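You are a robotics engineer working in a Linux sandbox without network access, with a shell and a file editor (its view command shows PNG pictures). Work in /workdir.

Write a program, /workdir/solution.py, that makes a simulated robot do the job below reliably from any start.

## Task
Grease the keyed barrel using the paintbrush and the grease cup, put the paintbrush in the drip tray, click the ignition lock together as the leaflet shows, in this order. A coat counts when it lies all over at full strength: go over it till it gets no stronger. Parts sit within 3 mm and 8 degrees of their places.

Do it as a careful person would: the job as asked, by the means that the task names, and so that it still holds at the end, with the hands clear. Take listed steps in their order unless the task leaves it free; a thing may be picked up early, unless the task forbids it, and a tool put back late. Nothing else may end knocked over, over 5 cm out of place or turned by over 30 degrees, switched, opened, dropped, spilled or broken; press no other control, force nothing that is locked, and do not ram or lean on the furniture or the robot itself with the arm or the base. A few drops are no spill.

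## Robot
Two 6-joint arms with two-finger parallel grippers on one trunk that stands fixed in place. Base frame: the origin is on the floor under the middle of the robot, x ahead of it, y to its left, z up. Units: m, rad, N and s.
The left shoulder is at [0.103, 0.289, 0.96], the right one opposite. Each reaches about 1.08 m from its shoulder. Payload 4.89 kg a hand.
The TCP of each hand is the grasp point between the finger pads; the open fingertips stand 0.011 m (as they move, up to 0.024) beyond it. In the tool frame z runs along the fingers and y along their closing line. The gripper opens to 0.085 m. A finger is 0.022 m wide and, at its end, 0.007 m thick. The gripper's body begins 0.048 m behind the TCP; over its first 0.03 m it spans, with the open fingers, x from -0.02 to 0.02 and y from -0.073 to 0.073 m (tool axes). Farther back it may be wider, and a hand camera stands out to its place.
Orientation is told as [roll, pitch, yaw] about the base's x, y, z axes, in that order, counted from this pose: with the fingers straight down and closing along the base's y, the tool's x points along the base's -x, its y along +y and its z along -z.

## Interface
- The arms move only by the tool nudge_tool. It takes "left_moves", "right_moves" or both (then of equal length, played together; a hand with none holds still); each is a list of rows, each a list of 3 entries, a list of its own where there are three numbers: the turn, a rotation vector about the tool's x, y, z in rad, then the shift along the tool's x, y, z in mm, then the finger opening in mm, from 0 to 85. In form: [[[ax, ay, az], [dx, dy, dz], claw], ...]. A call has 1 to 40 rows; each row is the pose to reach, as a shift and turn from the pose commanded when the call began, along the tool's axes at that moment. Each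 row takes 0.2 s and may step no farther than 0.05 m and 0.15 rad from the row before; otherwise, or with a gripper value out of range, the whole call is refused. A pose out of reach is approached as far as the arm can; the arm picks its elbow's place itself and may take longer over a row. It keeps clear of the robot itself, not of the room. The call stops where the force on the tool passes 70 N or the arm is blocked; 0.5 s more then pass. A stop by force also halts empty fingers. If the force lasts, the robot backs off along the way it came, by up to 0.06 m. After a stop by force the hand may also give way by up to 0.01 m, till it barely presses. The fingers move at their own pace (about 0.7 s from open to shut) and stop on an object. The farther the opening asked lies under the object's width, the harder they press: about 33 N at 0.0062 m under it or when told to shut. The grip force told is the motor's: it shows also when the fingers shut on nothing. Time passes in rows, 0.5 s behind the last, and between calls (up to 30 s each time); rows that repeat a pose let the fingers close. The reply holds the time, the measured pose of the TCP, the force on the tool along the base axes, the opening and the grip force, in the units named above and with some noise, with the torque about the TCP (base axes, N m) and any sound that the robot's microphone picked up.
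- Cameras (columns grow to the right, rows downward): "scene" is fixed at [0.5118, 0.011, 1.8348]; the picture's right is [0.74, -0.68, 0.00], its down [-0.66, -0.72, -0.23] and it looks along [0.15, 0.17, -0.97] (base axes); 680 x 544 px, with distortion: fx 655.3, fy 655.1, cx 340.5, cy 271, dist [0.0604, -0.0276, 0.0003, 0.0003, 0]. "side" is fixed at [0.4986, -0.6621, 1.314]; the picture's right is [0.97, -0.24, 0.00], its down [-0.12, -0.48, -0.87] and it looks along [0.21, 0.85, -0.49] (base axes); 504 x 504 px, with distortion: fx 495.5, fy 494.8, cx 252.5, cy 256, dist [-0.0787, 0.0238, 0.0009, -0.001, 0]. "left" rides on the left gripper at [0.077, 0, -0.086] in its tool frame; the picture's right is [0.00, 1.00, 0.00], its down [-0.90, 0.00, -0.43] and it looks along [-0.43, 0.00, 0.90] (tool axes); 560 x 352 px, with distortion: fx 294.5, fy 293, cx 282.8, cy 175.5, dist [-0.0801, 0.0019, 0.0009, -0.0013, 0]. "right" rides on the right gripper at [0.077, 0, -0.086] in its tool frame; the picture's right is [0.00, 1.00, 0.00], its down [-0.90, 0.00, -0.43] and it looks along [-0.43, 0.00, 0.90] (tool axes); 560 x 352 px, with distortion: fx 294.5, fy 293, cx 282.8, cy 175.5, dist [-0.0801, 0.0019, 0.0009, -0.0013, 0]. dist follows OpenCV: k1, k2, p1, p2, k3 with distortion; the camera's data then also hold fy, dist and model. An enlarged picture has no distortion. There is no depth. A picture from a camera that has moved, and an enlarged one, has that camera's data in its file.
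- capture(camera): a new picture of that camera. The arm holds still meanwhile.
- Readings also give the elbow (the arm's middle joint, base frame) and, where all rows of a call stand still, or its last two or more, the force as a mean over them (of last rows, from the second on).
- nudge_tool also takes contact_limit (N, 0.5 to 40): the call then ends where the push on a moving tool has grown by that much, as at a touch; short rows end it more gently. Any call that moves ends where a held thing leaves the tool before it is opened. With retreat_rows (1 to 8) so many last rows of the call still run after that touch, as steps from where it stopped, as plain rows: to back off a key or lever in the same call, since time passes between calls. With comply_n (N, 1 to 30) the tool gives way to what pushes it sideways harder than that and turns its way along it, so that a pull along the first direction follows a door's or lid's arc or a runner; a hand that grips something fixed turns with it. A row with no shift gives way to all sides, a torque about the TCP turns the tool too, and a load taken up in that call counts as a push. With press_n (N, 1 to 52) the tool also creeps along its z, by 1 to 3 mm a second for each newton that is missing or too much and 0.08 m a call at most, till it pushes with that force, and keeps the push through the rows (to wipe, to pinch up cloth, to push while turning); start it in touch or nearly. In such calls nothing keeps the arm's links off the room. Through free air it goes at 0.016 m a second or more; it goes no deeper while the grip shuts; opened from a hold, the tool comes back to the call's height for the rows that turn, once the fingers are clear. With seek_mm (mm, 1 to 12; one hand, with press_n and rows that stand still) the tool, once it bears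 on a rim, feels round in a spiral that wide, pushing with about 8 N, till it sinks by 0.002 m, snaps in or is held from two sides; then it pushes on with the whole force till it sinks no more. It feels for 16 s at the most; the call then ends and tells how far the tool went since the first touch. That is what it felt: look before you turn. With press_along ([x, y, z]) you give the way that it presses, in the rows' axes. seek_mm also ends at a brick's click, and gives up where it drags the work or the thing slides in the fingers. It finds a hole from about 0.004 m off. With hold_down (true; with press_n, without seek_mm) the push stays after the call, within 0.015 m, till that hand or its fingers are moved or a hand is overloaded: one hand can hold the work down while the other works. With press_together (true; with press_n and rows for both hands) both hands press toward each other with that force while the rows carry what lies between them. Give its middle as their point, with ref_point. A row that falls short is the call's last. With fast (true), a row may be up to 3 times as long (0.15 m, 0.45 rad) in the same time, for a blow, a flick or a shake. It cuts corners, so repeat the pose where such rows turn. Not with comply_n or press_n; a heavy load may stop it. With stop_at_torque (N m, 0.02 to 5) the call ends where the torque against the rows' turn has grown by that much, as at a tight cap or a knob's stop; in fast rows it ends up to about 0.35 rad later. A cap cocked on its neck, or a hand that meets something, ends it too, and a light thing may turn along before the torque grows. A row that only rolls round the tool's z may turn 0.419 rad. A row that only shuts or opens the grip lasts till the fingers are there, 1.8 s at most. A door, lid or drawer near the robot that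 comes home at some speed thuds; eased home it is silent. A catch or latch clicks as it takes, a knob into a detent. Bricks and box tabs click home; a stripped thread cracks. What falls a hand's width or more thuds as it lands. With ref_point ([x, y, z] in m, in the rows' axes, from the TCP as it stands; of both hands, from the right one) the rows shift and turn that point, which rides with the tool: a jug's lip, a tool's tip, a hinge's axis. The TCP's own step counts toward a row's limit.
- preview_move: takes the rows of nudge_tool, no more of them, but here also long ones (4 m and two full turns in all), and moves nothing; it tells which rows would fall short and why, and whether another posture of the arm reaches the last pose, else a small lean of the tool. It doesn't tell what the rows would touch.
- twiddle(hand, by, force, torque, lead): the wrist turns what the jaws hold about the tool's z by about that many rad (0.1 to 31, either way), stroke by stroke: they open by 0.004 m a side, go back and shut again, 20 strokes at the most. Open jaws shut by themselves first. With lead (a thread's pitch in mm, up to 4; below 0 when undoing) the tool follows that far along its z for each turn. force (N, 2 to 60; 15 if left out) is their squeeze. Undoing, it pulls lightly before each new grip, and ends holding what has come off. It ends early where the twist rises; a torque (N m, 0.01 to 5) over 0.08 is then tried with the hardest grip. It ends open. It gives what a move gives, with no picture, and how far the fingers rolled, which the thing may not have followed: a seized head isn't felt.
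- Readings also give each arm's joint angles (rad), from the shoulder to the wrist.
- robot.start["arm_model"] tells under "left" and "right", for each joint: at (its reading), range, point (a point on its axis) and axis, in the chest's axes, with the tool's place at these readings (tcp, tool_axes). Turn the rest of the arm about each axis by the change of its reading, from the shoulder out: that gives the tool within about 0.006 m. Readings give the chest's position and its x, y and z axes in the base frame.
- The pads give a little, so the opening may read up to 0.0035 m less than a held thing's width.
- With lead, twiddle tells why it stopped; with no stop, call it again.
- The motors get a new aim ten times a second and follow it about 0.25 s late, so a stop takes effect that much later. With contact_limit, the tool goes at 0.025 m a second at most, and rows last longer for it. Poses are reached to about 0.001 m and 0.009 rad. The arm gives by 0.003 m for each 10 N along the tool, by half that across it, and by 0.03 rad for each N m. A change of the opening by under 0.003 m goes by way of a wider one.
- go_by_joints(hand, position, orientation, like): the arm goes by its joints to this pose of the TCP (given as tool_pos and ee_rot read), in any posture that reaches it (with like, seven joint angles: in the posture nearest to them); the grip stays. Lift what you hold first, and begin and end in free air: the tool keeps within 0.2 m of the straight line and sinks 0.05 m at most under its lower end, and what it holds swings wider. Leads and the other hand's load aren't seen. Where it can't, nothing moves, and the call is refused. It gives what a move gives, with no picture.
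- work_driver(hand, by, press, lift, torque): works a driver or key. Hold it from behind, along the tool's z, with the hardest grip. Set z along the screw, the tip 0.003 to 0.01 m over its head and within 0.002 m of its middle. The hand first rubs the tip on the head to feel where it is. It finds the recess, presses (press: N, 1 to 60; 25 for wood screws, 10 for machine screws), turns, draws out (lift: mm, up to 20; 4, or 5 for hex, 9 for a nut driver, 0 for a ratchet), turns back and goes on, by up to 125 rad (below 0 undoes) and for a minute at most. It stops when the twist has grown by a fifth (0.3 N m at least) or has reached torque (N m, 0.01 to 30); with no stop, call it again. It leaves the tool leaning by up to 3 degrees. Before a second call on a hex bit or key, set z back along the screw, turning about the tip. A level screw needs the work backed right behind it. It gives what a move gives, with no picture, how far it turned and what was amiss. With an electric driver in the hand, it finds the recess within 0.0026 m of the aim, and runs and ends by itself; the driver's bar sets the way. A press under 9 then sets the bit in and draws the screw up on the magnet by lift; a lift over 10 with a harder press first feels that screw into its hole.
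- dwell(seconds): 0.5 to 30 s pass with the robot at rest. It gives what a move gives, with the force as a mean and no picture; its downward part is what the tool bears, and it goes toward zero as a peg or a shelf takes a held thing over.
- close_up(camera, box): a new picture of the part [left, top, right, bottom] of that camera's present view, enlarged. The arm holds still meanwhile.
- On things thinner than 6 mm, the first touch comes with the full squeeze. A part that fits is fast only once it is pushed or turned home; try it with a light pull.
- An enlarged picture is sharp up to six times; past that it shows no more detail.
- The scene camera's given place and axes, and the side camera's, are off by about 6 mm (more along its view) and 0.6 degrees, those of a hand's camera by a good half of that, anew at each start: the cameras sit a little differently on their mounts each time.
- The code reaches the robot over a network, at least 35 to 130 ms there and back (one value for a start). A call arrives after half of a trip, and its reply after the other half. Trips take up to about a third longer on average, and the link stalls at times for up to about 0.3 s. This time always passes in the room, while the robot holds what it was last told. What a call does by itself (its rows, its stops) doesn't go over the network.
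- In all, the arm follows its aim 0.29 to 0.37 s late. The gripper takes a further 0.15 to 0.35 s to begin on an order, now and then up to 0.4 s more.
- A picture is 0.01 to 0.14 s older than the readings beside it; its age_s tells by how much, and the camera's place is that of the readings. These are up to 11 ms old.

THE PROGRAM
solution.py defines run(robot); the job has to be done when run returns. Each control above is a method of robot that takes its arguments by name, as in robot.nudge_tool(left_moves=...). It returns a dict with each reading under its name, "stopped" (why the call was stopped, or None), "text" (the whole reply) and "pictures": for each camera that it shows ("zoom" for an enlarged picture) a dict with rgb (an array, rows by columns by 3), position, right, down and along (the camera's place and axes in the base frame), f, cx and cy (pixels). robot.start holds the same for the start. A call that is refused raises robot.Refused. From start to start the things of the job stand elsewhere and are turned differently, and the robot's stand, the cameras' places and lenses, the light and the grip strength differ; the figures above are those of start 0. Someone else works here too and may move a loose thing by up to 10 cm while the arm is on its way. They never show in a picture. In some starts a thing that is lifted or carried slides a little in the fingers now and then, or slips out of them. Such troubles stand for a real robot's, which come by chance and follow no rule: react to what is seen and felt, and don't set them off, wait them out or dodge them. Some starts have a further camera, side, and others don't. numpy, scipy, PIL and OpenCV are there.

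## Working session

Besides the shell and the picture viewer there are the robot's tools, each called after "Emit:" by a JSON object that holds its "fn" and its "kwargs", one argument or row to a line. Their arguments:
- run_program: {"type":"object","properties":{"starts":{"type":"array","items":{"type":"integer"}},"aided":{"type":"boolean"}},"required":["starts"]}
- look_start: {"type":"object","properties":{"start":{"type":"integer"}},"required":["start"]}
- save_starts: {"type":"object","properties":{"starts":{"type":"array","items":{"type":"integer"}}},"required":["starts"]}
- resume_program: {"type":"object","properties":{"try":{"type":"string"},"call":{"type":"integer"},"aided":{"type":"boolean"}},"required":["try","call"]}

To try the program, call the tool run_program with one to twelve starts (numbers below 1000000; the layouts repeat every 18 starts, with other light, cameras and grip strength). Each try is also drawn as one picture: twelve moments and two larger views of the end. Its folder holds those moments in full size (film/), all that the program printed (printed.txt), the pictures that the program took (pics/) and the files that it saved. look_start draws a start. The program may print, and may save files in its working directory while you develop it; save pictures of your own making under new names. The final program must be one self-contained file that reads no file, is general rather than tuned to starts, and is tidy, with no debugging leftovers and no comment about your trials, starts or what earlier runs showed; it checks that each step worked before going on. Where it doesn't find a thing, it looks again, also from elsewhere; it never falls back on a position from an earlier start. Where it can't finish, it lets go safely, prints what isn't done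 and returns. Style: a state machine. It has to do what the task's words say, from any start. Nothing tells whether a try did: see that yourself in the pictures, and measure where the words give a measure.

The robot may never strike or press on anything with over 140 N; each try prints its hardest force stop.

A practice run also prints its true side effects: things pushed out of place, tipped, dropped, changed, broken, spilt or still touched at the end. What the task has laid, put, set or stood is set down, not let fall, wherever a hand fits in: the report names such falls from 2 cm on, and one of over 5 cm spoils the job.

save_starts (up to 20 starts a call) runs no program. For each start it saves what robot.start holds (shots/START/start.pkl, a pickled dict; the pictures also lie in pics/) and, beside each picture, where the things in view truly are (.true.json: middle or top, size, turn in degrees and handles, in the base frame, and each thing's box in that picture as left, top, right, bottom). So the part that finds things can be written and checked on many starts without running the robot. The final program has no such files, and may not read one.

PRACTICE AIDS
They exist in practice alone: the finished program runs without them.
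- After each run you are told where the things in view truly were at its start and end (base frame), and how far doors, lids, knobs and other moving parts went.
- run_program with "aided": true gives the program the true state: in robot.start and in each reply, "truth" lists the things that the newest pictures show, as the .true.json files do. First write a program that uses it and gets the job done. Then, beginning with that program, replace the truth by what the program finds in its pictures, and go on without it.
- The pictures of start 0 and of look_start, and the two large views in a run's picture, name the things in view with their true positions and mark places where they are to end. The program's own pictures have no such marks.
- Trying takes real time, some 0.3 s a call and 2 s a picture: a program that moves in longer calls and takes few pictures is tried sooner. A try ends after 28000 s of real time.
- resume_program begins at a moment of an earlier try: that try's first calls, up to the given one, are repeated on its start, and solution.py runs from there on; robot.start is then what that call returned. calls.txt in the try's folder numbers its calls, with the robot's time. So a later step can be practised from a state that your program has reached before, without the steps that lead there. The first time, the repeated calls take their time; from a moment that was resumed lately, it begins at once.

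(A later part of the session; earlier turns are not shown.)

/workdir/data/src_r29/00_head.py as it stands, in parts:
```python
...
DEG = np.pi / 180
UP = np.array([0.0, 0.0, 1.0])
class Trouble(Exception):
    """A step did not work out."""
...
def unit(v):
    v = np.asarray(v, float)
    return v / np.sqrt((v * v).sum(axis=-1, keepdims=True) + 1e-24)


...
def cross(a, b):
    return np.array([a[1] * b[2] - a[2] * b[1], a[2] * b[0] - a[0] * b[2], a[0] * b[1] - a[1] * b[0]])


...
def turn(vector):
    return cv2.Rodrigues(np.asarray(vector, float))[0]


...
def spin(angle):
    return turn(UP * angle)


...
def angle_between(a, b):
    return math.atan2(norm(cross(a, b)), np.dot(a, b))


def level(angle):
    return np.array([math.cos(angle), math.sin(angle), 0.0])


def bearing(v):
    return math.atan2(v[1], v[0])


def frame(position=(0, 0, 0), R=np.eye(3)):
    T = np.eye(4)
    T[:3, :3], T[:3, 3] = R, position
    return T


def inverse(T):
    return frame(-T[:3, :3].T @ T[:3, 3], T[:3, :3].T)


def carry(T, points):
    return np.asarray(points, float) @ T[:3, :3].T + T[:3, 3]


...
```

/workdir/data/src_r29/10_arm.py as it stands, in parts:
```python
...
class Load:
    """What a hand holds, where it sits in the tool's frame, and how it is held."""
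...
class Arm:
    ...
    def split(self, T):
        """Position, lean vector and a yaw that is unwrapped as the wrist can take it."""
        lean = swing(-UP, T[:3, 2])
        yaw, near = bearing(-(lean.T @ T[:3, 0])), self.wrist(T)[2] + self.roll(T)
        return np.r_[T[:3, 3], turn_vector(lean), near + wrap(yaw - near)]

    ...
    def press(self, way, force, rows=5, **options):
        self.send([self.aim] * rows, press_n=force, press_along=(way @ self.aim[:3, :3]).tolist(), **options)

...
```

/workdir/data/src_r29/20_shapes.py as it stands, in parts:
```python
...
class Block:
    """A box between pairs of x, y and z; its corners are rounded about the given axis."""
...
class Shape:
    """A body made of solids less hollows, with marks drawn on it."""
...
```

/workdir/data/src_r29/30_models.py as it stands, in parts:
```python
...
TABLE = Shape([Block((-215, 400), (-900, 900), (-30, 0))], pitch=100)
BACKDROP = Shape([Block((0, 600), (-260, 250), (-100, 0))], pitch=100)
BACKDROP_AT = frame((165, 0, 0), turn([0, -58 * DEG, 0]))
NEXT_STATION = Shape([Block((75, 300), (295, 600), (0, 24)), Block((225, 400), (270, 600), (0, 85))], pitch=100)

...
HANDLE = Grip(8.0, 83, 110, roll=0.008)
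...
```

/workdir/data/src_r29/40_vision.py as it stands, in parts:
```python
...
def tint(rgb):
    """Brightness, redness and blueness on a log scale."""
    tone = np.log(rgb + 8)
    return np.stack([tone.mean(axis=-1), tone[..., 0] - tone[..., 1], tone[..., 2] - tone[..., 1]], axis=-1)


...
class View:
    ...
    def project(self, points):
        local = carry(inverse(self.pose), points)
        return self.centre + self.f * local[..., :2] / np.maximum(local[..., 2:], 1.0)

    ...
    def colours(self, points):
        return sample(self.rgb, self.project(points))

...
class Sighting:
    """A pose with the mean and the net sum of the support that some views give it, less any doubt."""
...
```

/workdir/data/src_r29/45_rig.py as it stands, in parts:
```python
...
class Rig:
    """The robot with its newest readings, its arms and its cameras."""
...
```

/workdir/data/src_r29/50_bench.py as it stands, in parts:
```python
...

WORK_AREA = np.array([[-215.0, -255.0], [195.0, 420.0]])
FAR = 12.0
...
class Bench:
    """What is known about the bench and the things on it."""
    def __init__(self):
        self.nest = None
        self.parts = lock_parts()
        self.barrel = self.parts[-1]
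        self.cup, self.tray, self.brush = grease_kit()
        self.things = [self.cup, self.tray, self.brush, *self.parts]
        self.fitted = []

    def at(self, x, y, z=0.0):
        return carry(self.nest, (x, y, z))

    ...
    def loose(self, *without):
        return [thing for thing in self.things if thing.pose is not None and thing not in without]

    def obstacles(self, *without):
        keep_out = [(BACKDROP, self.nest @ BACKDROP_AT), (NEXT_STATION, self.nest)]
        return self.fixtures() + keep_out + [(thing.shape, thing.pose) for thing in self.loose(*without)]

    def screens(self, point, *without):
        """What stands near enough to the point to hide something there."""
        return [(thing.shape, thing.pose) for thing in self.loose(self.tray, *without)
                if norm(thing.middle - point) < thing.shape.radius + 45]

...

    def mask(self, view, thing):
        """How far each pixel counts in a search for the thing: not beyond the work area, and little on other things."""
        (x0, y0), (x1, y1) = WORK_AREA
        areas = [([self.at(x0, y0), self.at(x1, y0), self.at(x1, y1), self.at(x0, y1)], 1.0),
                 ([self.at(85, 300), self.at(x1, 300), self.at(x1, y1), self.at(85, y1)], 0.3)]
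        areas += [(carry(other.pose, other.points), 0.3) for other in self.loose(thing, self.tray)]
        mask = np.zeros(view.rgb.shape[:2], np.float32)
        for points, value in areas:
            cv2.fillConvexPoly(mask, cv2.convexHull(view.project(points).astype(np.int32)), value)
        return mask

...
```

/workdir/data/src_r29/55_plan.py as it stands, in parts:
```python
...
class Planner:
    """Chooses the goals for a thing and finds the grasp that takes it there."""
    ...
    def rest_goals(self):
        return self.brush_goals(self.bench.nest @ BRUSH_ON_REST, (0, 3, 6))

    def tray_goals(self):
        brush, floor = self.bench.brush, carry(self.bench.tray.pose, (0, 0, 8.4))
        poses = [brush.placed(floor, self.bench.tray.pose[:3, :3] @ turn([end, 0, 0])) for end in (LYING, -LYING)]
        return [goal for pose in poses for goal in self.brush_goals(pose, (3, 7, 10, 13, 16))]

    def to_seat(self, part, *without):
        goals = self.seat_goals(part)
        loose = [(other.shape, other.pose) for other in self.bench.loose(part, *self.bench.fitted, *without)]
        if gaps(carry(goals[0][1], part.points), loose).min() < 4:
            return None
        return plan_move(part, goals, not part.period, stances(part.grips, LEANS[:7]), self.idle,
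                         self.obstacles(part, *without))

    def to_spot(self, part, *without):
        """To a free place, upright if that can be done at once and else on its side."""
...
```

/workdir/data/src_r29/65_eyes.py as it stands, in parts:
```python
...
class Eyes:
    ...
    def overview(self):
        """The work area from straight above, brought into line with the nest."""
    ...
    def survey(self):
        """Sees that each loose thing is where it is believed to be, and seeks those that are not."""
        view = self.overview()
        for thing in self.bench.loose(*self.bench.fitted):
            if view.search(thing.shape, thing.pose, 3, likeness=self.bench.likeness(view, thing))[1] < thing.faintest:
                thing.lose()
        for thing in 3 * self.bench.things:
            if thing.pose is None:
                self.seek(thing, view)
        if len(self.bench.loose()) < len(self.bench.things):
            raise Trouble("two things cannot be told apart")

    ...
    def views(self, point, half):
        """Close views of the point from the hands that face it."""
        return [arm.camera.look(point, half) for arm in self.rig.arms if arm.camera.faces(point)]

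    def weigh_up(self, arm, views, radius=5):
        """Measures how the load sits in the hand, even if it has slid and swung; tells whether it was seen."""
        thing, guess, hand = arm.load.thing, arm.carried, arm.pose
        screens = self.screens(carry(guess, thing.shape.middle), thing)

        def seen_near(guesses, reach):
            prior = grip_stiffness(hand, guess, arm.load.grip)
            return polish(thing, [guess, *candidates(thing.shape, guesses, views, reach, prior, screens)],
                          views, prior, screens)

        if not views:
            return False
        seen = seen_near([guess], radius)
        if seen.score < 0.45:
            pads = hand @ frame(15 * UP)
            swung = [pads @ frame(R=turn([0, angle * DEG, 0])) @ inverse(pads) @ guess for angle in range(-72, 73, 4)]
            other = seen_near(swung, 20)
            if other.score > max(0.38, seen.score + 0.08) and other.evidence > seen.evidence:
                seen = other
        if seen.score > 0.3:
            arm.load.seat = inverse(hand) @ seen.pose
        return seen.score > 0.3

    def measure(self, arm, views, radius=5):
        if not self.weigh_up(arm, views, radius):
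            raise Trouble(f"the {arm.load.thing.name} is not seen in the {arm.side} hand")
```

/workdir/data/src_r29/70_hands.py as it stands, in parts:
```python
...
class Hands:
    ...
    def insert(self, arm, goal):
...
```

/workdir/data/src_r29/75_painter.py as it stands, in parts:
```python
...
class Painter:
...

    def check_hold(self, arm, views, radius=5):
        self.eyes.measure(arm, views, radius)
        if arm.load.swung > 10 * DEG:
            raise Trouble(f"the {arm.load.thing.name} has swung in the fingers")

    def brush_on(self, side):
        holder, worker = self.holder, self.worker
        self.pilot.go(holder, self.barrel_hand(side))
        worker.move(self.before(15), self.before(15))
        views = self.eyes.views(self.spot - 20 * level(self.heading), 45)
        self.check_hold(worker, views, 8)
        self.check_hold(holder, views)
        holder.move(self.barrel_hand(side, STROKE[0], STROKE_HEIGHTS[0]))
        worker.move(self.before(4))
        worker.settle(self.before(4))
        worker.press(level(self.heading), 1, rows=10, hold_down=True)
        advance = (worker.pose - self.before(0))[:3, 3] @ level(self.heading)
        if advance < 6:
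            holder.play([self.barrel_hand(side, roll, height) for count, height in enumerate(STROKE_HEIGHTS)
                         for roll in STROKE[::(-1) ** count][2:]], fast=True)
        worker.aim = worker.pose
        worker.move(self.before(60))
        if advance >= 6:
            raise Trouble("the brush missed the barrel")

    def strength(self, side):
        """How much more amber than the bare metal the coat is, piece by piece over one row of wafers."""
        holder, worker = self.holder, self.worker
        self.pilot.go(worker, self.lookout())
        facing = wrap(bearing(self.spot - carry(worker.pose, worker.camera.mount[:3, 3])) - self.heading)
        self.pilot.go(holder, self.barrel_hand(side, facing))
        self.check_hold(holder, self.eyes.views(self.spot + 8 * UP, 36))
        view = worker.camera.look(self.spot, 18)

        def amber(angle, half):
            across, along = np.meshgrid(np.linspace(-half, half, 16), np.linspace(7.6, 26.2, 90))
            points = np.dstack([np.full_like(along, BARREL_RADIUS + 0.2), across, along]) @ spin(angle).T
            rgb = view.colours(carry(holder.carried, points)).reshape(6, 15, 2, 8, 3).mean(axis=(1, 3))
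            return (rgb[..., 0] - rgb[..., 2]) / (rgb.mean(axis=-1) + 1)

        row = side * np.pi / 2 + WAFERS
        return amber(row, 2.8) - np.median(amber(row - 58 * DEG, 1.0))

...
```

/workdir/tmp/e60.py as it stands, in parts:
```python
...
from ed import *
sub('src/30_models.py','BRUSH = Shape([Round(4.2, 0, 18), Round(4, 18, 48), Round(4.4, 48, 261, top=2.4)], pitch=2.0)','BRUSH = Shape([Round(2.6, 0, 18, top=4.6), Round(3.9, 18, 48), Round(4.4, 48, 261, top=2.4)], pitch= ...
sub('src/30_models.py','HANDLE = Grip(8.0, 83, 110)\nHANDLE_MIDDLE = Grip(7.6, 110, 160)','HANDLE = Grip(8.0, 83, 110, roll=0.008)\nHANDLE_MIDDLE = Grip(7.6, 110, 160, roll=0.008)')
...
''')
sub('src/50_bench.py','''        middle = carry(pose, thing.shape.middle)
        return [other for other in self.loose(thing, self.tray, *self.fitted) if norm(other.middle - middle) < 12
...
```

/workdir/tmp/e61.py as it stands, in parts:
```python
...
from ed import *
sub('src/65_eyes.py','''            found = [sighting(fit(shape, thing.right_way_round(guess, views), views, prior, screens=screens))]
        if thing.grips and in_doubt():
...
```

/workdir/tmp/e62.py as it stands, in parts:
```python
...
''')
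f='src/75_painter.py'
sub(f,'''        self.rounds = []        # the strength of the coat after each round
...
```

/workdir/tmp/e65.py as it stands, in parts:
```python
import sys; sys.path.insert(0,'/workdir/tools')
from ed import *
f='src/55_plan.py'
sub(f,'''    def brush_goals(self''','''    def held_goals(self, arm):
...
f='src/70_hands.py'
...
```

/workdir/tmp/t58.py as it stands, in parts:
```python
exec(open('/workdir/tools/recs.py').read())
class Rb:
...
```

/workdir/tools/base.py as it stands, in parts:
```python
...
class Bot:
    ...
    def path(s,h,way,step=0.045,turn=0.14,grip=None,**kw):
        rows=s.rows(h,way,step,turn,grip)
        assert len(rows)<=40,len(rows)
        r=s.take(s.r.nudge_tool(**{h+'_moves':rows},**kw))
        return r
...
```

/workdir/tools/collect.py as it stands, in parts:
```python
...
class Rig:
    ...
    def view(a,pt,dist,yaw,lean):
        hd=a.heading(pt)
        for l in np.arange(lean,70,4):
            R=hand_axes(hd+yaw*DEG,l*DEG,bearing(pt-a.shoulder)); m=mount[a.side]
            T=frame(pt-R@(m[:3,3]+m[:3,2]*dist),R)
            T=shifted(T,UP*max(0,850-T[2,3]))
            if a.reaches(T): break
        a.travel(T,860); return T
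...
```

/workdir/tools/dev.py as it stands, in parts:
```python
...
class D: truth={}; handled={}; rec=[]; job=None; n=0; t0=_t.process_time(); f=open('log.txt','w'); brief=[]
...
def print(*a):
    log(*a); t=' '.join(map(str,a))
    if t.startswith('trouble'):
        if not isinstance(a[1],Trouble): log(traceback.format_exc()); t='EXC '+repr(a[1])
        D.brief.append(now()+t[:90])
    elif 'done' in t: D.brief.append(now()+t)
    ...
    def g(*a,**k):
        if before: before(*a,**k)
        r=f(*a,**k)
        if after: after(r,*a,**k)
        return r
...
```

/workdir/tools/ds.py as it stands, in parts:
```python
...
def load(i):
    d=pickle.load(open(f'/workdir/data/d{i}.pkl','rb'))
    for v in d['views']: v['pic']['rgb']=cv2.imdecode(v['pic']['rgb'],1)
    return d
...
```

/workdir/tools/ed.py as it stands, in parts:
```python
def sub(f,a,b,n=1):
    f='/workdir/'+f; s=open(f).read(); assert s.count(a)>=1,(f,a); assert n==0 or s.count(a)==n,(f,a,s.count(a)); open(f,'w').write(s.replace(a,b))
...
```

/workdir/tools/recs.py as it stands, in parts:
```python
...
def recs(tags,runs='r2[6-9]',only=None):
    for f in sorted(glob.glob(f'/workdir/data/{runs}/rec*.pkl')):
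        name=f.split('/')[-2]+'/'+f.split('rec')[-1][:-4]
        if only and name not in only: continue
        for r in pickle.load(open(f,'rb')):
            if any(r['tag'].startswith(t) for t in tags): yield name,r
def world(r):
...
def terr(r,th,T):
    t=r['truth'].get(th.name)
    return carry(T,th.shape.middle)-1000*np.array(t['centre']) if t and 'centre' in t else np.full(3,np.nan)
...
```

```bash
cd /workdir; grep -n "TAKE_BRUSH" -A45 data/r29/log52.txt | cut -c1-200 | head -120
```

```text
18: 209.0 #71     209 s  TAKE_BRUSH
19- 209.0 #71     grip paintbrush right c4.3 w8.0 a60 z84 lean30 goal [116.3  35.8  19.4] t90 y-1
20- 209.0 #71      make way left
21- 220.2 #74     refine paintbrush [-124.1   51.6   25.3] t90 y-0 s0.67 d[-0.3 -1.   0. ][-0.2  0.  -0. ] | err[-0.2 -1.9  0.8] Tt0 Ty90.0
22- 226.8 #78     gripped w=7.6 f=39
23- 228.4 #79     228 s  GREASE
24- 228.4 #79     spot [-34.6 160.1  70. ]
25- 236.2 #82     refine grease cup [  -4.  -168.7   -0.2] t0 y-2 s0.54 d[-0.6  0.7  0.1][-0.2  0.   0. ] | err[-0.3  0.4  0.1] Tt0 Ty-69.0
26- 240.9 #84      feel right free [  -3.1 -169.    45.7] t18 y38 F[0.6 0.1 0.3] left [-0.6  0.6  0.1]
27- 243.3 #85       ~ ['stopped in row 9 (right hand): the force on the tool changed by as much as was asked; the commanded pose now l']
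28- 243.3 #85      feel right touched [  -3.  -169.1   39.4] t18 y38 F[ 0.9 -0.2  2.6] left [ -0.7   0.5 -13.6]
29- 253.8 #91     weigh paintbrush [-47.8 148.7  76.3] t90 y-50 s0.41 v2 tool d[-6.3 -0.8 -2.8][ 0.4 -0.3  0.1] | err[1.6 1.1 4.2] Tt42 Ty40.0
30- 253.8 #91     weigh keyed barrel [-34.2 160.7  51.9] t1 y108 s0.53 v2 tool d[ 0.7  0.9 -1.2][ 0.4 -0.2  0. ] | err[ 0.7 -0.1  1.6] Tt1 Ty-162.0
31- 262.5 #94      press 1 {'rows': 10, 'hold_down': True} [-39.8 155.6  70.9] t90 y-50 F[-0.7 -0.1 -0.2]
32- 266.7 #95       ~ ['stopped in row 18 (left hand): the held thing left the tool; the commanded pose is now the measured one']
33- 266.7 #95   trouble: the keyed barrel slipped out of the left hand
34- 266.7 #95     267 s  RECOVER
35- 268.0 #96      eased [-35.2 158.3 120.5] F[ 0.1  0.  -0.6]
36- 269.4 #97      eased [-38.  157.1  70.9] t90 y-50 F[-0.4  0.   0.2]
37- 280.4 #100     feel right free [-124.4   42.9   41.5] t90 y0 F[ 0.6 -0.6 -0.6] left [-1.2 -0.6 -0.6]
38- 283.3 #103     lined up [-124.6   41.9   41.3] t90 y-0 goal [-124.9   42.4   31. ] t90 y-0
39- 286.6 #104      ~ ['stopped in row 14 (right hand): the force on the tool changed by as much as was asked; the commanded pose now ']
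40- 286.6 #104     feel right touched [-124.5   41.8   30.2] t90 y-0 F[ 0.5 -0.8  0.1] left [-0.4  0.5 -9.4]
41- 286.6 #104     let go right w=6.4
42- 290.5 #107    290 s  SURVEY
43- 314.6 #118    inspect keyed barrel [-34.8 160.8   8.2] t0 y110 s0.61 raw0.61 guess[-35.7 158.3  37.3] | err[ 0.6  0.6 -0. ] Tt0 Ty-160.0
44- 314.6 #118    scores [0.62, 0.7, 0.54, 0.42, 0.72, 0.73, 0.45, 0.65]
45- 314.6 #118    315 s  TAKE_BARREL
46- 314.6 #118    grip keyed barrel left c0.1 w6.4 a0 z40 lean0 goal [-34.6 160.1   8. ] t0 y-180
47- 322.8 #120    refine keyed barrel [-34.5 159.1   8.2] t0 y109 s0.62 d[ 0.3 -1.7 -0. ][-0.2  0.3 -0.7] | err[ 1.  -1.  -0.1] Tt0 Ty-160.0
48- 330.2 #125    gripped w=6.3 f=38
49: 331.8 #126    332 s  TAKE_BRUSH
50- 331.8 #126    grip paintbrush right c4.3 w8.0 a60 z84 lean30 goal [116.3  35.8  19.4] t90 y-1
51- 338.6 #128    refine paintbrush [-124.7   41.    25. ] t90 y-0 s0.66 d[ 0.2 -1.3 -0. ][-0.1  0.   0.1] | err[-0.2  1.5 -0.3] Tt51 Ty90.0
52- 346.2 #133    gripped w=6.9 f=38
53- 347.7 #134    348 s  GREASE
54- 347.7 #134    spot [-34.6 160.1  70. ]
55- 357.5 #140    weigh paintbrush [-49.1 148.4  78.1] t91 y-50 s0.41 v2 tool d[-7.4  0.  -5.5][ 0.3 -1.   0.1] | err[3.8 3.3 6.3] Tt49 Ty40.0
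56- 357.5 #140    weigh keyed barrel [-33.7 160.9  53.5] t1 y108 s0.59 v2 tool d[ 0.2  1.  -1.5][-1.  -0.2 -0.1] | err[ 0.4 -1.2  2.2] Tt0 Ty-162.0
57- 366.0 #143     press 1 {'rows': 10, 'hold_down': True} [-39.7 155.9  68.8] t90 y-50 F[ 0.8 -0.1  0.1]
58- 389.4 #150    weigh paintbrush [-51.2 146.2  68.4] t89 y-50 s0.39 v2 tool d[ 0.6 -0.6  1.3][0.3 0.8 0.1] | err[3.2 3.6 5.9] Tt44 Ty40.0
59- 389.4 #150    weigh keyed barrel [-34.6 158.9  52.2] t1 y-73 s0.57 v2 tool d[ 1.1 -0.1 -0.6][ 0.  -0.4  0. ] | err[-1.  -0.3  1.9] Tt1 Ty17.0
60- 398.3 #153     press 1 {'rows': 10, 'hold_down': True} [-40.7 156.   69.4] t90 y-50 F[-0.6  0.  -0.5]
61- 418.6 #160    weigh keyed barrel [-35.2 160.   48.4] t1 y-54 s0.55 v2 tool d[-0.3  0.2  3.4][-0.2  0.6  0. ] | err[-0.7  0.4  2.1] Tt1 Ty36.0
62- 418.6 #161    strength -1 [[-2, -2, 8, 30, 47, 60], [8, 7, 14, 30, 44, 55]]
63- 428.5 #165    weigh keyed barrel [-34.8 160.6  52. ] t1 y127 s0.48 v2 tool d[ 0.  -0.7  0.1][ 0.5 -0.4 -0. ] | err[-0.  -0.2  1.7] Tt1 Ty-143.0
64- 428.5 #166    strength 1 [[13, 11, 19, 37, 52, 65], [18, 16, 22, 34, 46, 55]]
65- 428.5 #166    428 s  GREASE
66- 428.5 #166    spot [-34.6 160.1  70. ]
67- 441.7 #169    refine grease cup [  -3.5 -169.    -0.3] t0 y-2 s0.47 d[ 0.5 -0.3 -0.1][ 0.1  0.1 -0. ] | err[0.2 0.  0. ] Tt0 Ty-69.0
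68- 446.4 #171     feel right free [  -3.6 -168.7   45.8] t18 y38 F[-0.2 -1.  -0.1] left [ 0.5  0.1 -0.1]
69- 449.9 #172      ~ ['stopped in row 14 (right hand): the force on the tool changed by as much as was asked; the commanded pose now ']
70- 449.9 #172     feel right touched [  -3.4 -168.5   34.9] t18 y38 F[0.3 1.3 1.1] left [ 0.3 -0.1 -9.2]
71- 460.6 #178    weigh paintbrush [-50.5 146.9  68.7] t90 y-50 s0.37 v2 tool d[-0.1 -0.3  0.4][0.1 0.2 0. ] | err[3.7 4.4 5.9] Tt41 Ty41.0
72- 460.6 #178    weigh keyed barrel [-34.4 160.1  52.2] t0 y-72 s0.60 v2 tool d[-0.1  0.6 -0.5][ 0.  -0.4 -0. ] | err[-0.8 -0.1  2. ] Tt1 Ty17.0
73- 468.5 #181     press 1 {'rows': 10, 'hold_down': True} [-40.5 156.4  69.6] t90 y-50 F[ 0.  -0.7 -0.7]
74- 490.4 #188    weigh paintbrush [-51.2 146.4  70.5] t90 y-50 s0.36 v2 tool d[-0.  -0.1 -0.8][ 0.  -0.3  0. ] | err[3.4 3.6 5.5] Tt40 Ty40.0
75- 490.4 #188    weigh keyed barrel [-34.5 159.5  51.6] t0 y108 s0.60 v2 tool d[-0.6 -0.1  0.7][-0.1 -0.  -0. ] | err[ 1.  -0.4  1.4] Tt1 Ty-162.0
76- 498.9 #191     press 1 {'rows': 10, 'hold_down': True} [-39.3 155.8  70.4] t90 y-50 F[-0.6  0.4 -0.1]
77- 510.9 #193      ~ ['stopped in row 14 (left hand): the held thing left the tool; the commanded pose is now the measured one']
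78- 510.9 #193  trouble: the keyed barrel slipped out of the left hand
79- 510.9 #193    511 s  RECOVER
80- 512.3 #194     eased [-33.8 158.9 110.5] F[-0.2 -0.7 -0.3]
81- 513.6 #195     eased [-38.2 156.6  70.3] t90 y-50 F[-0.3  0.  -0.4]
82- 524.7 #198     feel right free [-124.3   42.7   40.9] t90 y0 F[-0.3  1.2 -0.5] left [-1.1 -0.4 -0.4]
83- 527.8 #201     lined up [-125.3   42.7   41.6] t90 y-0 goal [-124.9   42.4   31. ] t90 y-0
84- 530.7 #202      ~ ['stopped in row 12 (right hand): the force on the tool changed by as much as was asked; the commanded pose now ']
85- 530.7 #202     feel right touched [-124.1   42.6   32.1] t90 y-0 F[ 0.1  0.2 -0.2] left [ -0.3  -0.2 -10.9]
86- 530.7 #202     let go right w=6.2
87- 535.1 #205    535 s  SURVEY
88- 558.8 #216    inspect keyed barrel [-33.9 161.2   8.2] t1 y111 s0.61 raw0.61 guess[-35.  159.   37.3] | err[ 0.3  0.6 -0.1] Tt0 Ty-158.0
89- 558.8 #216    scores [0.62, 0.7, 0.49, 0.41, 0.72, 0.73, 0.45, 0.64]
90- 558.8 #216    559 s  TAKE_BARREL
91- 558.8 #216    grip keyed barrel left c0.1 w6.4 a0 z40 lean1 goal [-34.6 160.1   8. ] t0 y-180
92- 567.9 #218    refine keyed barrel [-33.4 159.6   8.2] t1 y111 s0.62 d[ 0.5 -1.6  0. ][0.  0.3 0. ] | err[ 0.9 -1.  -0.1] Tt0 Ty-158.0
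93- 574.7 #222    gripped w=6.5 f=37
94: 576.0 #223    576 s  TAKE_BRUSH
95- 576.0 #223    grip paintbrush right c4.3 w8.0 a60 z84 lean30 goal [116.3  35.8  19.4] t90 y-1
96- 582.8 #225    refine paintbrush [-124.2   41.8   25.1] t90 y-0 s0.66 d[ 0.7 -0.5  0. ][-0.2  0.  -0. ] | err[-0.   4.3 -0. ] Tt41 Ty90.0
97- 589.6 #229    gripped w=6.4 f=38
98- 591.1 #230    591 s  GREASE
99- 591.1 #230    spot [-34.6 160.1  70. ]
100- 598.7 #231      ~ ['stopped in row 28 (left hand): the held thing left the tool; the commanded pose is now the measured one']
101- 598.7 #231  trouble: the keyed barrel slipped out of the left hand
102- 598.7 #231    599 s  RECOVER
103- 600.0 #232     eased [-34.3 160.3 115.6] F[0.8 0.  0.6]
104- 601.4 #233     eased [-124.6   42.    67.7] t90 y-0 F[-0.3 -0.1  0.1]
105- 604.8 #235     feel right free [-124.6   42.2   41. ] t90 y-0 F[-0.1  0.2 -0.3] left [-0.4  0.2 -0.2]
106- 605.7 #236     lined up [-124.5   42.2   41.1] t90 y-0 goal [-124.9   42.4   25. ] t90 y-0
107- 610.0 #237      ~ ['stopped in row 19 (right hand): the force on the tool changed by as much as was asked; the commanded pose now ']
108- 610.0 #237     feel right touched [-124.7   42.2   25.2] t90 y-0 F[ 0.9 -0.2  0.2] left [ -0.4   0.2 -10.4]
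109- 610.0 #237     let go right w=6.4
110- 613.7 #240    614 s  SURVEY
111- 644.6 #252    inspect keyed barrel [-33.5 158.9  10.1] t0 y93 s0.62 raw0.62 guess[-33.9 156.8  37.3] | err[ 0.1 -0.2  1.8] Tt0 Ty3.0
112- 644.6 #252    scores [0.62, 0.7, 0.49, 0.42, 0.72, 0.73, 0.45, 0.65]
113- 644.6 #252    645 s  TAKE_BARREL
114- 644.6 #252    grip keyed barrel left c0.1 w6.4 a0 z40 lean0 goal [-34.6 160.1   8. ] t0 y-180
115- 654.1 #254    refine keyed barrel [-33.2 158.1  10. ] t0 y93 s0.64 d[ 0.3 -0.8 -0. ][-0.1  0.1 -0.7] | err[ 0.4 -1.   1.8] Tt0 Ty3.0
116- 661.9 #259    gripped w=6.8 f=38
117- 663.4 #260  trouble: the keyed barrel slipped out of the left hand
118- 663.4 #260    663 s  RECOVER
119- 664.2 #261      ~ ['stopped in row 1 (left hand): the held thing left the tool; the commanded pose is now the measured one']
120- 664.2 #261     eased [-33.8 157.8 116.8] F[ 0.5 -0.2 -0.9]
121- 665.6 #262     eased [-367.4 -542.9  277.7] F[-0.8 -1.   0.1]
122- 665.6 #262    666 s  SURVEY
123- 689.8 #273    inspect keyed barrel [-32.5 159.3   9.9] t0 y93 s0.62 raw0.62 guess[-32.8 157.   37.4] | err[0.1 0.1 1.7] Tt0 Ty3.0
124- 689.8 #273    scores [0.62, 0.7, 0.49, 0.42, 0.72, 0.73, 0.45, 0.65]
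125- 689.8 #273    690 s  TAKE_BARREL
126- 689.8 #273    grip keyed barrel left c0.1 w6.4 a0 z40 lean0 goal [-34.6 160.1   8. ] t0 y-180
127- 698.7 #275    refine keyed barrel [-32.  158.4   9.9] t0 y92 s0.63 d[ 0.4 -0.8 -0. ][-0.1  0.2 -0.9] | err[ 0.6 -0.7  1.7] Tt0 Ty3.0
128- 705.2 #279    gripped w=6.3 f=38
129: 707.0 #280    707 s  TAKE_BRUSH
130- 707.0 #280    grip paintbrush right c4.3 w8.0 a60 z84 lean30 goal [116.3  35.8  19.4] t90 y-1
131- 714.1 #282    refine paintbrush [-124.6   42.3   25.1] t90 y-0 s0.66 d[ 0.2 -0.1  0. ][-0.3  0.  -0. ] | err[-0.4  4.8  0.1] Tt38 Ty90.0
132- 720.7 #286    gripped w=6.3 f=38
133- 722.1 #287    722 s  GREASE
134- 722.1 #287    spot [-34.6 160.1  70. ]
135- 737.3 #293    weigh paintbrush [-49.  146.4  76.1] t89 y-50 s0.36 v2 tool d[-4.5 -1.7 -4.1][1.  1.1 0.2] | err[5.2 4.2 8.1] Tt39 Ty40.0
136- 737.3 #293    weigh keyed barrel [-35.7 159.9  51.6] t1 y-72 s0.50 v2 tool d[-0.6  1.   0.4][-1.  -0.9 -0. ] | err[-0.4  0.7  2.3] Tt0 Ty-162.0
137- 746.0 #296     press 1 {'rows': 10, 'hold_down': True} [-40.2 156.1  69.9] t90 y-50 F[ 1.1 -0.5 -0.7]
```

```bash
cd /workdir; export OMP_NUM_THREADS=1; cat > tmp/e40.py <<'E'
import sys; sys.path.insert(0,'/workdir/tools')
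from ed import *
# leaflet
sub('src/30_models.py','''BACKDROP = Shape([Block((0, 600), (-260, 250), (-100, 0))], pitch=100)
BACKDROP_AT = frame((165, 0, 0), turn([0, -58 * DEG, 0]))
''','''LEAFLET = Shape([Block((0, 600), (-260, 250), (-100, 0))], pitch=100)
LEAFLET_SLOPE = frame(R=turn([0, -58 * DEG, 0]))
''')
sub('src/50_bench.py','[195.0, 420.0]','[235.0, 420.0]')
sub('src/50_bench.py','''        self.nest = None
''','''        self.nest = None
        self.leaflet = frame((160, 0, 0))       # its foot, in the nest's frame
''')
sub('src/50_bench.py','(BACKDROP, self.nest @ BACKDROP_AT)','(LEAFLET, self.nest @ self.leaflet @ LEAFLET_SLOPE)')
sub('src/50_bench.py','''        areas = [([self.at(x0, y0), self.at(x1, y0), self.at(x1, y1), self.at(x0, y1)], 1.0),
                 ([self.at(85, 300), self.at(x1, 300), self.at(x1, y1), self.at(85, y1)], 0.3)]
''','''        areas = [(carry(place, list(itertools.product(xs, ys, [0]))), value) for place, xs, ys, value in (
            (self.nest, (x0, x1), (y0, y1), 1.0), (self.nest, (85, x1), (300, y1), 0.3),
            (self.nest @ self.leaflet, (20, 120), (-240, 220), 0.0))]
''')
sub('src/50_bench.py','''    def mask(self, view, thing):''','''    def find_leaflet(self, view):
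        """Its foot is the line behind the work at which a view of the bench turns brighter the most."""
        strips = np.array([[(side * x, y, 0) for x in (1.5, 4, 8) for y in range(-160, 170, 8)] for side in (-1, 1)])

        def contrast(foot):
            before, behind = tint(view.colours(carry(self.nest @ foot, strips)))[..., 0].mean(axis=1)
            return behind - before

        feet = [frame((x, 0, 0), spin(yaw * DEG)) for x in range(165, 250, 2) for yaw in range(-16, 17)]
        self.leaflet = max((foot for foot in feet if contrast(foot) > 0.15), key=contrast, default=self.leaflet)

    def mask(self, view, thing):''')
sub('src/65_eyes.py','''        view = self.overview()
        for thing in self.bench.loose(*self.bench.fitted):''','''        view = self.overview()
        self.bench.find_leaflet(view)
        for thing in self.bench.loose(*self.bench.fitted):''')
# brush
sub('src/65_eyes.py','def weigh_up(self, arm, views, radius=5):','def weigh_up(self, arm, views, radius=5, least=0.3):')
sub('src/65_eyes.py','''        if seen.score > 0.3:
            arm.load.seat = inverse(hand) @ seen.pose
        return seen.score > 0.3

    def measure(self, arm, views, radius=5):
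        if not self.weigh_up(arm, views, radius):
            raise Trouble(f"the {arm.load.thing.name} is not seen in the {arm.side} hand")
''','''        if seen.score > least:
            arm.load.seat = inverse(hand) @ seen.pose
        return seen.score > least

    def measure(self, arm, views):
        if not self.weigh_up(arm, views):
            raise Trouble(f"the {arm.load.thing.name} is not seen in the {arm.side} hand")

    def recheck(self, arm, views):
        """For a load whose seat is best known from the grasp: measures it anew only if it has clearly moved."""
        thing = arm.load.thing
        believed = Sighting(thing.shape, arm.carried, views, self.screens(carry(arm.carried, thing.shape.middle), thing))
        self.weigh_up(arm, views, 8, max(0.3, believed.score) + 0.12)
''')
sub('src/75_painter.py','''    def check_hold(self, arm, views, radius=5):
        self.eyes.measure(arm, views, radius)
        if arm.load.swung > 10 * DEG:
            raise Trouble(f"the {arm.load.thing.name} has swung in the fingers")
''','''    def check_holds(self):
        for arm in (self.holder, self.worker):
            if arm.load.swung > 10 * DEG:
                raise Trouble(f"the {arm.load.thing.name} has swung in the fingers")
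''')
sub('src/75_painter.py','''        self.check_hold(worker, views, 8)
        self.check_hold(holder, views)
''','''        self.eyes.measure(holder, views)
        self.eyes.recheck(worker, views)
        self.check_holds()
''')
sub('src/75_painter.py','''        worker.press(level(self.heading), 1, rows=10, hold_down=True)
        advance = (worker.pose - self.before(0))[:3, 3] @ level(self.heading)
        if advance < 6:
''','''        worker.press(level(self.heading), 1, rows=40)
        worker.press(level(self.heading), 1, rows=10, hold_down=True)
        touching = (worker.pose - self.before(0))[:3, 3] @ level(self.heading) < 9
        if touching:
''')
sub('src/75_painter.py','if advance >= 6:','if not touching:')
sub('src/75_painter.py','''        self.check_hold(holder, self.eyes.views(self.spot + 8 * UP, 36))
''','''        self.eyes.measure(holder, self.eyes.views(self.spot + 8 * UP, 36))
        self.check_holds()
''')
sub('src/55_plan.py','(0, 3, 6))','(0, 3, 6, 10, 14))')
sub('src/55_plan.py','(3, 7, 10, 13, 16)','(3, 7, 10, 13, 16, 19)')
E
python3 tmp/e40.py; tools/build.sh tools/dev.py
cat > tmp/t60.py <<'E'
exec(open('/workdir/tools/recs.py').read())
seen={}; allf={}
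for n,r in recs(['over'],runs='r2[89]'):
    L=int(n.split('/')[1])%18
    b=Bench(); b.nest=r['nest']; v=views(r)[0]; t0=time.time(); b.find_leaflet(v)
    allf.setdefault(L,set()).add((b.leaflet[0,3],round(bearing(b.leaflet[:3,0])/DEG)))
    if L not in seen: seen[L]=(n,r,b)
print(time.time()-t0)
for L in sorted(allf): print(L,sorted(allf[L]))
ims=[]
for L in sorted(seen):
    n,r,b=seen[L]; v=views(r)[0]
    im=(v.rgb*(.5+.5*b.mask(v,b.cup))[...,None]).astype(np.uint8).copy()
    p=v.project(carry(r['nest']@b.leaflet,[(0,-260,0),(0,250,0)])).astype(int); cv2.line(im,tuple(p[0]),tuple(p[1]),(255,0,0),1)
    im=cv2.resize(im[:, 380:],None,fx=.5,fy=.5,interpolation=cv2.INTER_AREA)
    cv2.putText(im,str(L),(3,20),0,.7,(255,0,255),2); ims.append(im)
h=min(i.shape[0] for i in ims); w=min(i.shape[1] for i in ims); ims=[i[:h,:w] for i in ims]
while len(ims)%9: ims.append(0*ims[0])
cv2.imwrite('tmp/o.png',np.vstack([np.hstack(ims[k:k+9]) for k in range(0,len(ims),9)])[...,::-1])
E
python3 tmp/t60.py
```

```text
0.36301517486572266
0 [(np.float64(185.0), -3)]
1 [(np.float64(185.0), 4)]
2 [(np.float64(215.0), 12)]
3 [(np.float64(219.0), -11)]
4 [(np.float64(203.0), -7)]
5 [(np.float64(189.0), 6)]
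6 [(np.float64(201.0), 2), (np.float64(203.0), 2)]
7 [(np.float64(209.0), 10), (np.float64(213.0), 10)]
8 [(np.float64(193.0), 10)]
9 [(np.float64(179.0), -5), (np.float64(179.0), -4)]
10 [(np.float64(215.0), 2), (np.float64(217.0), 2)]
11 [(np.float64(217.0), 4), (np.float64(219.0), 4)]
12 [(np.float64(187.0), 4)]
13 [(np.float64(209.0), -3)]
14 [(np.float64(171.0), -2)]
15 [(np.float64(215.0), -2)]
16 [(np.float64(195.0), 9)]
17 [(np.float64(185.0), -7)]
```

View /workdir/tmp/o.png

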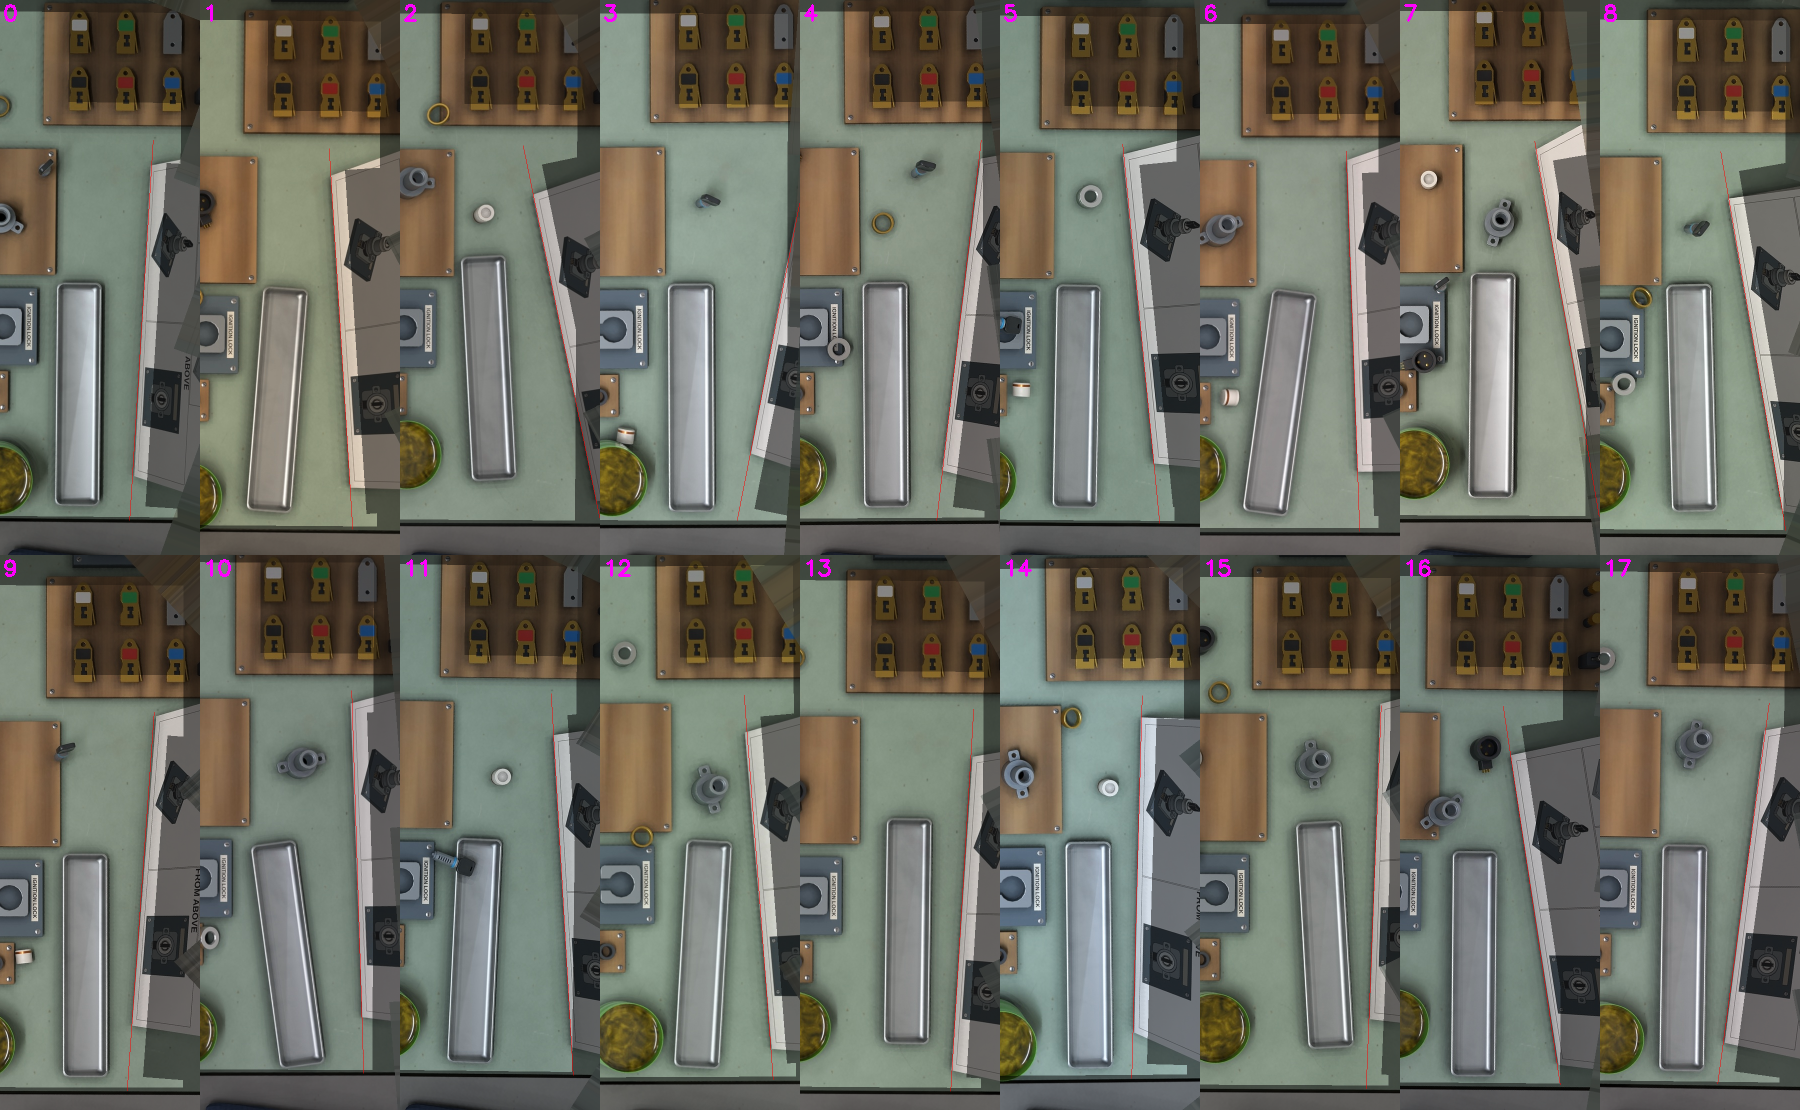

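```bash
cd /workdir; export OMP_NUM_THREADS=1; sed -i 's/LEAFLET_SLOPE = frame(R=turn(\[0, -58 \* DEG, 0\]))/LEAFLET_SLOPE = frame((-4, 0, 0), turn([0, -58 * DEG, 0]))/' src/30_models.py; grep -n LEAFLET_SLOPE src/30_models.py
cat > tmp/t61.py <<'E'
exec(open('/workdir/tools/recs.py').read())
class Rb:
    def __init__(s,st): s.start=st
d=pickle.load(open('data/d15.pkl','rb')); rig=Rig(Rb(d['start']))
rs=[r for n,r in recs(['over','ins_sing'],runs='r29',only=['r29/51'])]
print([t for t in rs[0]['truth']])
ins=[r for r in rs if r['tag']=='ins_sing'][-1]; r=[r for r in rs if r['tag']=='over'][-1]
r['tag']='xxxxsing'; b,E,th=world(r); P=Planner(rig,b); th.pose=ins['pose']; b.find_leaflet(views(r)[0])
print(th.name,(th.middle-b.nest[:3,3]),b.leaflet[:3,3],[p.name for p in b.fitted])
for P.slack in (0,):
    t0=time.time(); p=P.to_seat(th); print(P.slack,p and (p.arm.side,p.cost,angle_between(p.grasp[:3,2],-UP)/DEG),time.time()-t0)
    t0=time.time(); p=P.to_spot(th); print(P.slack,p and (p.arm.side,p.cost,angle_between(p.grasp[:3,2],-UP)/DEG),time.time()-t0)
E
python3 tmp/t61.py &
cat > tmp/t62.py <<'E'
exec(open('/workdir/tools/recs.py').read())
seat0=None; G=HANDLE
for name,r in recs(['ref_rush','wei_rush'],runs='r2[89]'):
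    if r['tag']=='ref_rush': seat0=None; continue
    hand=r['arms'][1][0]
    if seat0 is None: seat0=inverse(hand)@r['guess']
    b,E,th=world(r); vs=views(r); g=hand@seat0
    arm=types.SimpleNamespace(pose=hand,carried=g,load=Load(th,seat0,G))
    s0=Sighting(th.shape,g,vs,E.screens(carry(g,th.shape.middle),th)).score
    E.recheck(arm,vs); T=hand@arm.load.seat
    ax=g[:3,2]; lat=unit(cross(UP,ax)); f=lambda e:np.array([e@ax,e@lat,e[2]])
    e0=f(terr(r,th,g)); 
    if np.abs(T-g).max()>1e-6 or np.abs(e0).max()>2.5: print(name,r['n'],f's0 {s0:.2f} grasp err',e0,'-> CHANGED %s swung %.1f'%(f(terr(r,th,T)),arm.load.swung/DEG) if np.abs(T-g).max()>1e-6 else '',flush=True)
E
timeout 550 python3 tmp/t62.py; wait
```

```text
30:LEAFLET_SLOPE = frame((-4, 0, 0), turn([0, -58 * DEG, 0]))
r28/20 90 s0 0.48 grasp err [2.7 0.4 0.7] 
r28/20 102 s0 0.49 grasp err [ 2.6 -0.3  0.3] 
['paintbrush', 'keyed barrel', 'grease cup', 'drip tray', 'switch base', 'contact rotor', 'detent ring', 'ignition housing', 'face cap', 'ignition lock leaflet', 'black lever', 'red lever', 'blue lever', 'lever key', 'white lever', 'green lever']
ignition housing [187.9 202.9  20.5] [215.   0.   0.] ['switch base', 'contact rotor', 'detent ring']
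0 ('left', np.float64(0.009099039332095549), 0.07684471650360765) 0.20688366889953613
0 ('left', np.float64(0.007945190160397297), 0.07684471650360765) 0.23015356063842773
r28/23 469 s0 0.40 grasp err [ 0.7 -0.  -0.1] -> CHANGED [-0.1  0.1  0.3] swung 0.4
r28/24 472 s0 0.39 grasp err [ 2.6 -0.5 -1.7] 
r28/24 537 s0 0.34 grasp err [-2.7 -0.1 -1. ] 
r28/24 626 s0 0.39 grasp err [-2.6 -0.4 -1.3] 
r28/25 89 s0 0.52 grasp err [ 2.7 -0.1  0.9] 
r28/25 128 s0 0.49 grasp err [ 2.7  0.5 -0.3] 
r28/25 138 s0 0.47 grasp err [ 2.8 -0.4 -0.4] 
r28/26 125 s0 0.40 grasp err [ 1.8 -0.  -0.5] -> CHANGED [ 1.  -0.1  0.6] swung 0.4
r28/27 91 s0 0.45 grasp err [ 2.7 -0.2  0. ] 
r28/27 132 s0 0.39 grasp err [ 2.7  0.3 -0.8] 
r28/28 100 s0 0.42 grasp err [ 2.7  0.2 -1.4] 
r28/30 101 s0 0.40 grasp err [ 0.3 -0.5 -0.2] -> CHANGED [-0.   0.4  1. ] swung 0.4
r28/30 130 s0 0.37 grasp err [ 1.   0.2 -0.7] -> CHANGED [0.5 1.1 1.2] swung 0.3
r28/32 88 s0 0.40 grasp err [1.1 0.1 0.5] -> CHANGED [0.4 0.3 1.5] swung 0.3
r28/32 183 s0 0.37 grasp err [ 1.8 -0.5  0.1] -> CHANGED [-2.2 -1.5  4.2] swung 0.6
r28/32 243 s0 0.34 grasp err [-2.8  0.3 -0.1] 
r28/32 319 s0 0.46 grasp err [ 2.9 -0.2 -0.2] 
r28/32 330 s0 0.27 grasp err [ 2.8  0.3 -0.5] -> CHANGED [ 4.3  5.2 -5.3] swung 0.3
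r29/37 91 s0 0.39 grasp err [ 2.3  0.6 -0.8] -> CHANGED [1.2 0.5 0.5] swung 0.3
r29/37 144 s0 0.40 grasp err [ 2.2  0.2 -1. ] -> CHANGED [0.6 1.  0.3] swung 0.3
r29/42 91 s0 0.29 grasp err [ 1.7 -0.5  1.1] -> CHANGED [-4.7 -1.3  5.3] swung 0.9
r29/42 141 s0 0.38 grasp err [-4.4  0.2 -0.4] 
r29/42 216 s0 0.32 grasp err [-2.6  0.2  0.1] -> CHANGED [ 0.7  0.4 -1.5] swung 2.9
r29/42 226 s0 0.38 grasp err [-2.6 -0.2 -0.8] 
r29/42 254 s0 0.31 grasp err [-2.6  0.3 -0.6] -> CHANGED [-0.8  0.4  3.3] swung 0.6
r29/42 266 s0 0.26 grasp err [-2.7  0.4 -0.7] 
r29/43 89 s0 0.50 grasp err [2.8 0.1 0.8] 
r29/51 115 s0 0.39 grasp err [ 0.3 -0.4 -0.6] -> CHANGED [0.8 0.4 1.3] swung 0.9
r29/51 127 s0 0.41 grasp err [ 0.4 -0.4 -0.8] -> CHANGED [-0.9 -0.5  0.7] swung 0.4
r29/51 158 s0 0.36 grasp err [ 0.5 -0.6 -0.9] -> CHANGED [ 0.1 -0.6  1.1] swung 0.3
r29/51 169 s0 0.43 grasp err [ 0.5  0.4 -0.7] -> CHANGED [1.  0.1 1.4] swung 0.5
r29/52 150 s0 0.28 grasp err [-0.9 -0.1 -0.6] -> CHANGED [ 0.6 -0.8 -1.3] swung 1.7
r29/52 178 s0 0.35 grasp err [-1.5 -0.4 -0.8] -> CHANGED [-0.4 -0.3  0.8] swung 1.0
r29/52 293 s0 0.25 grasp err [-4.8  0.2 -0.2] 
r29/52 340 s0 0.18 grasp err [-6.2 -0.5 -0.8] 
r29/52 350 s0 0.25 grasp err [-6.3  0.2 -0.3] 
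```

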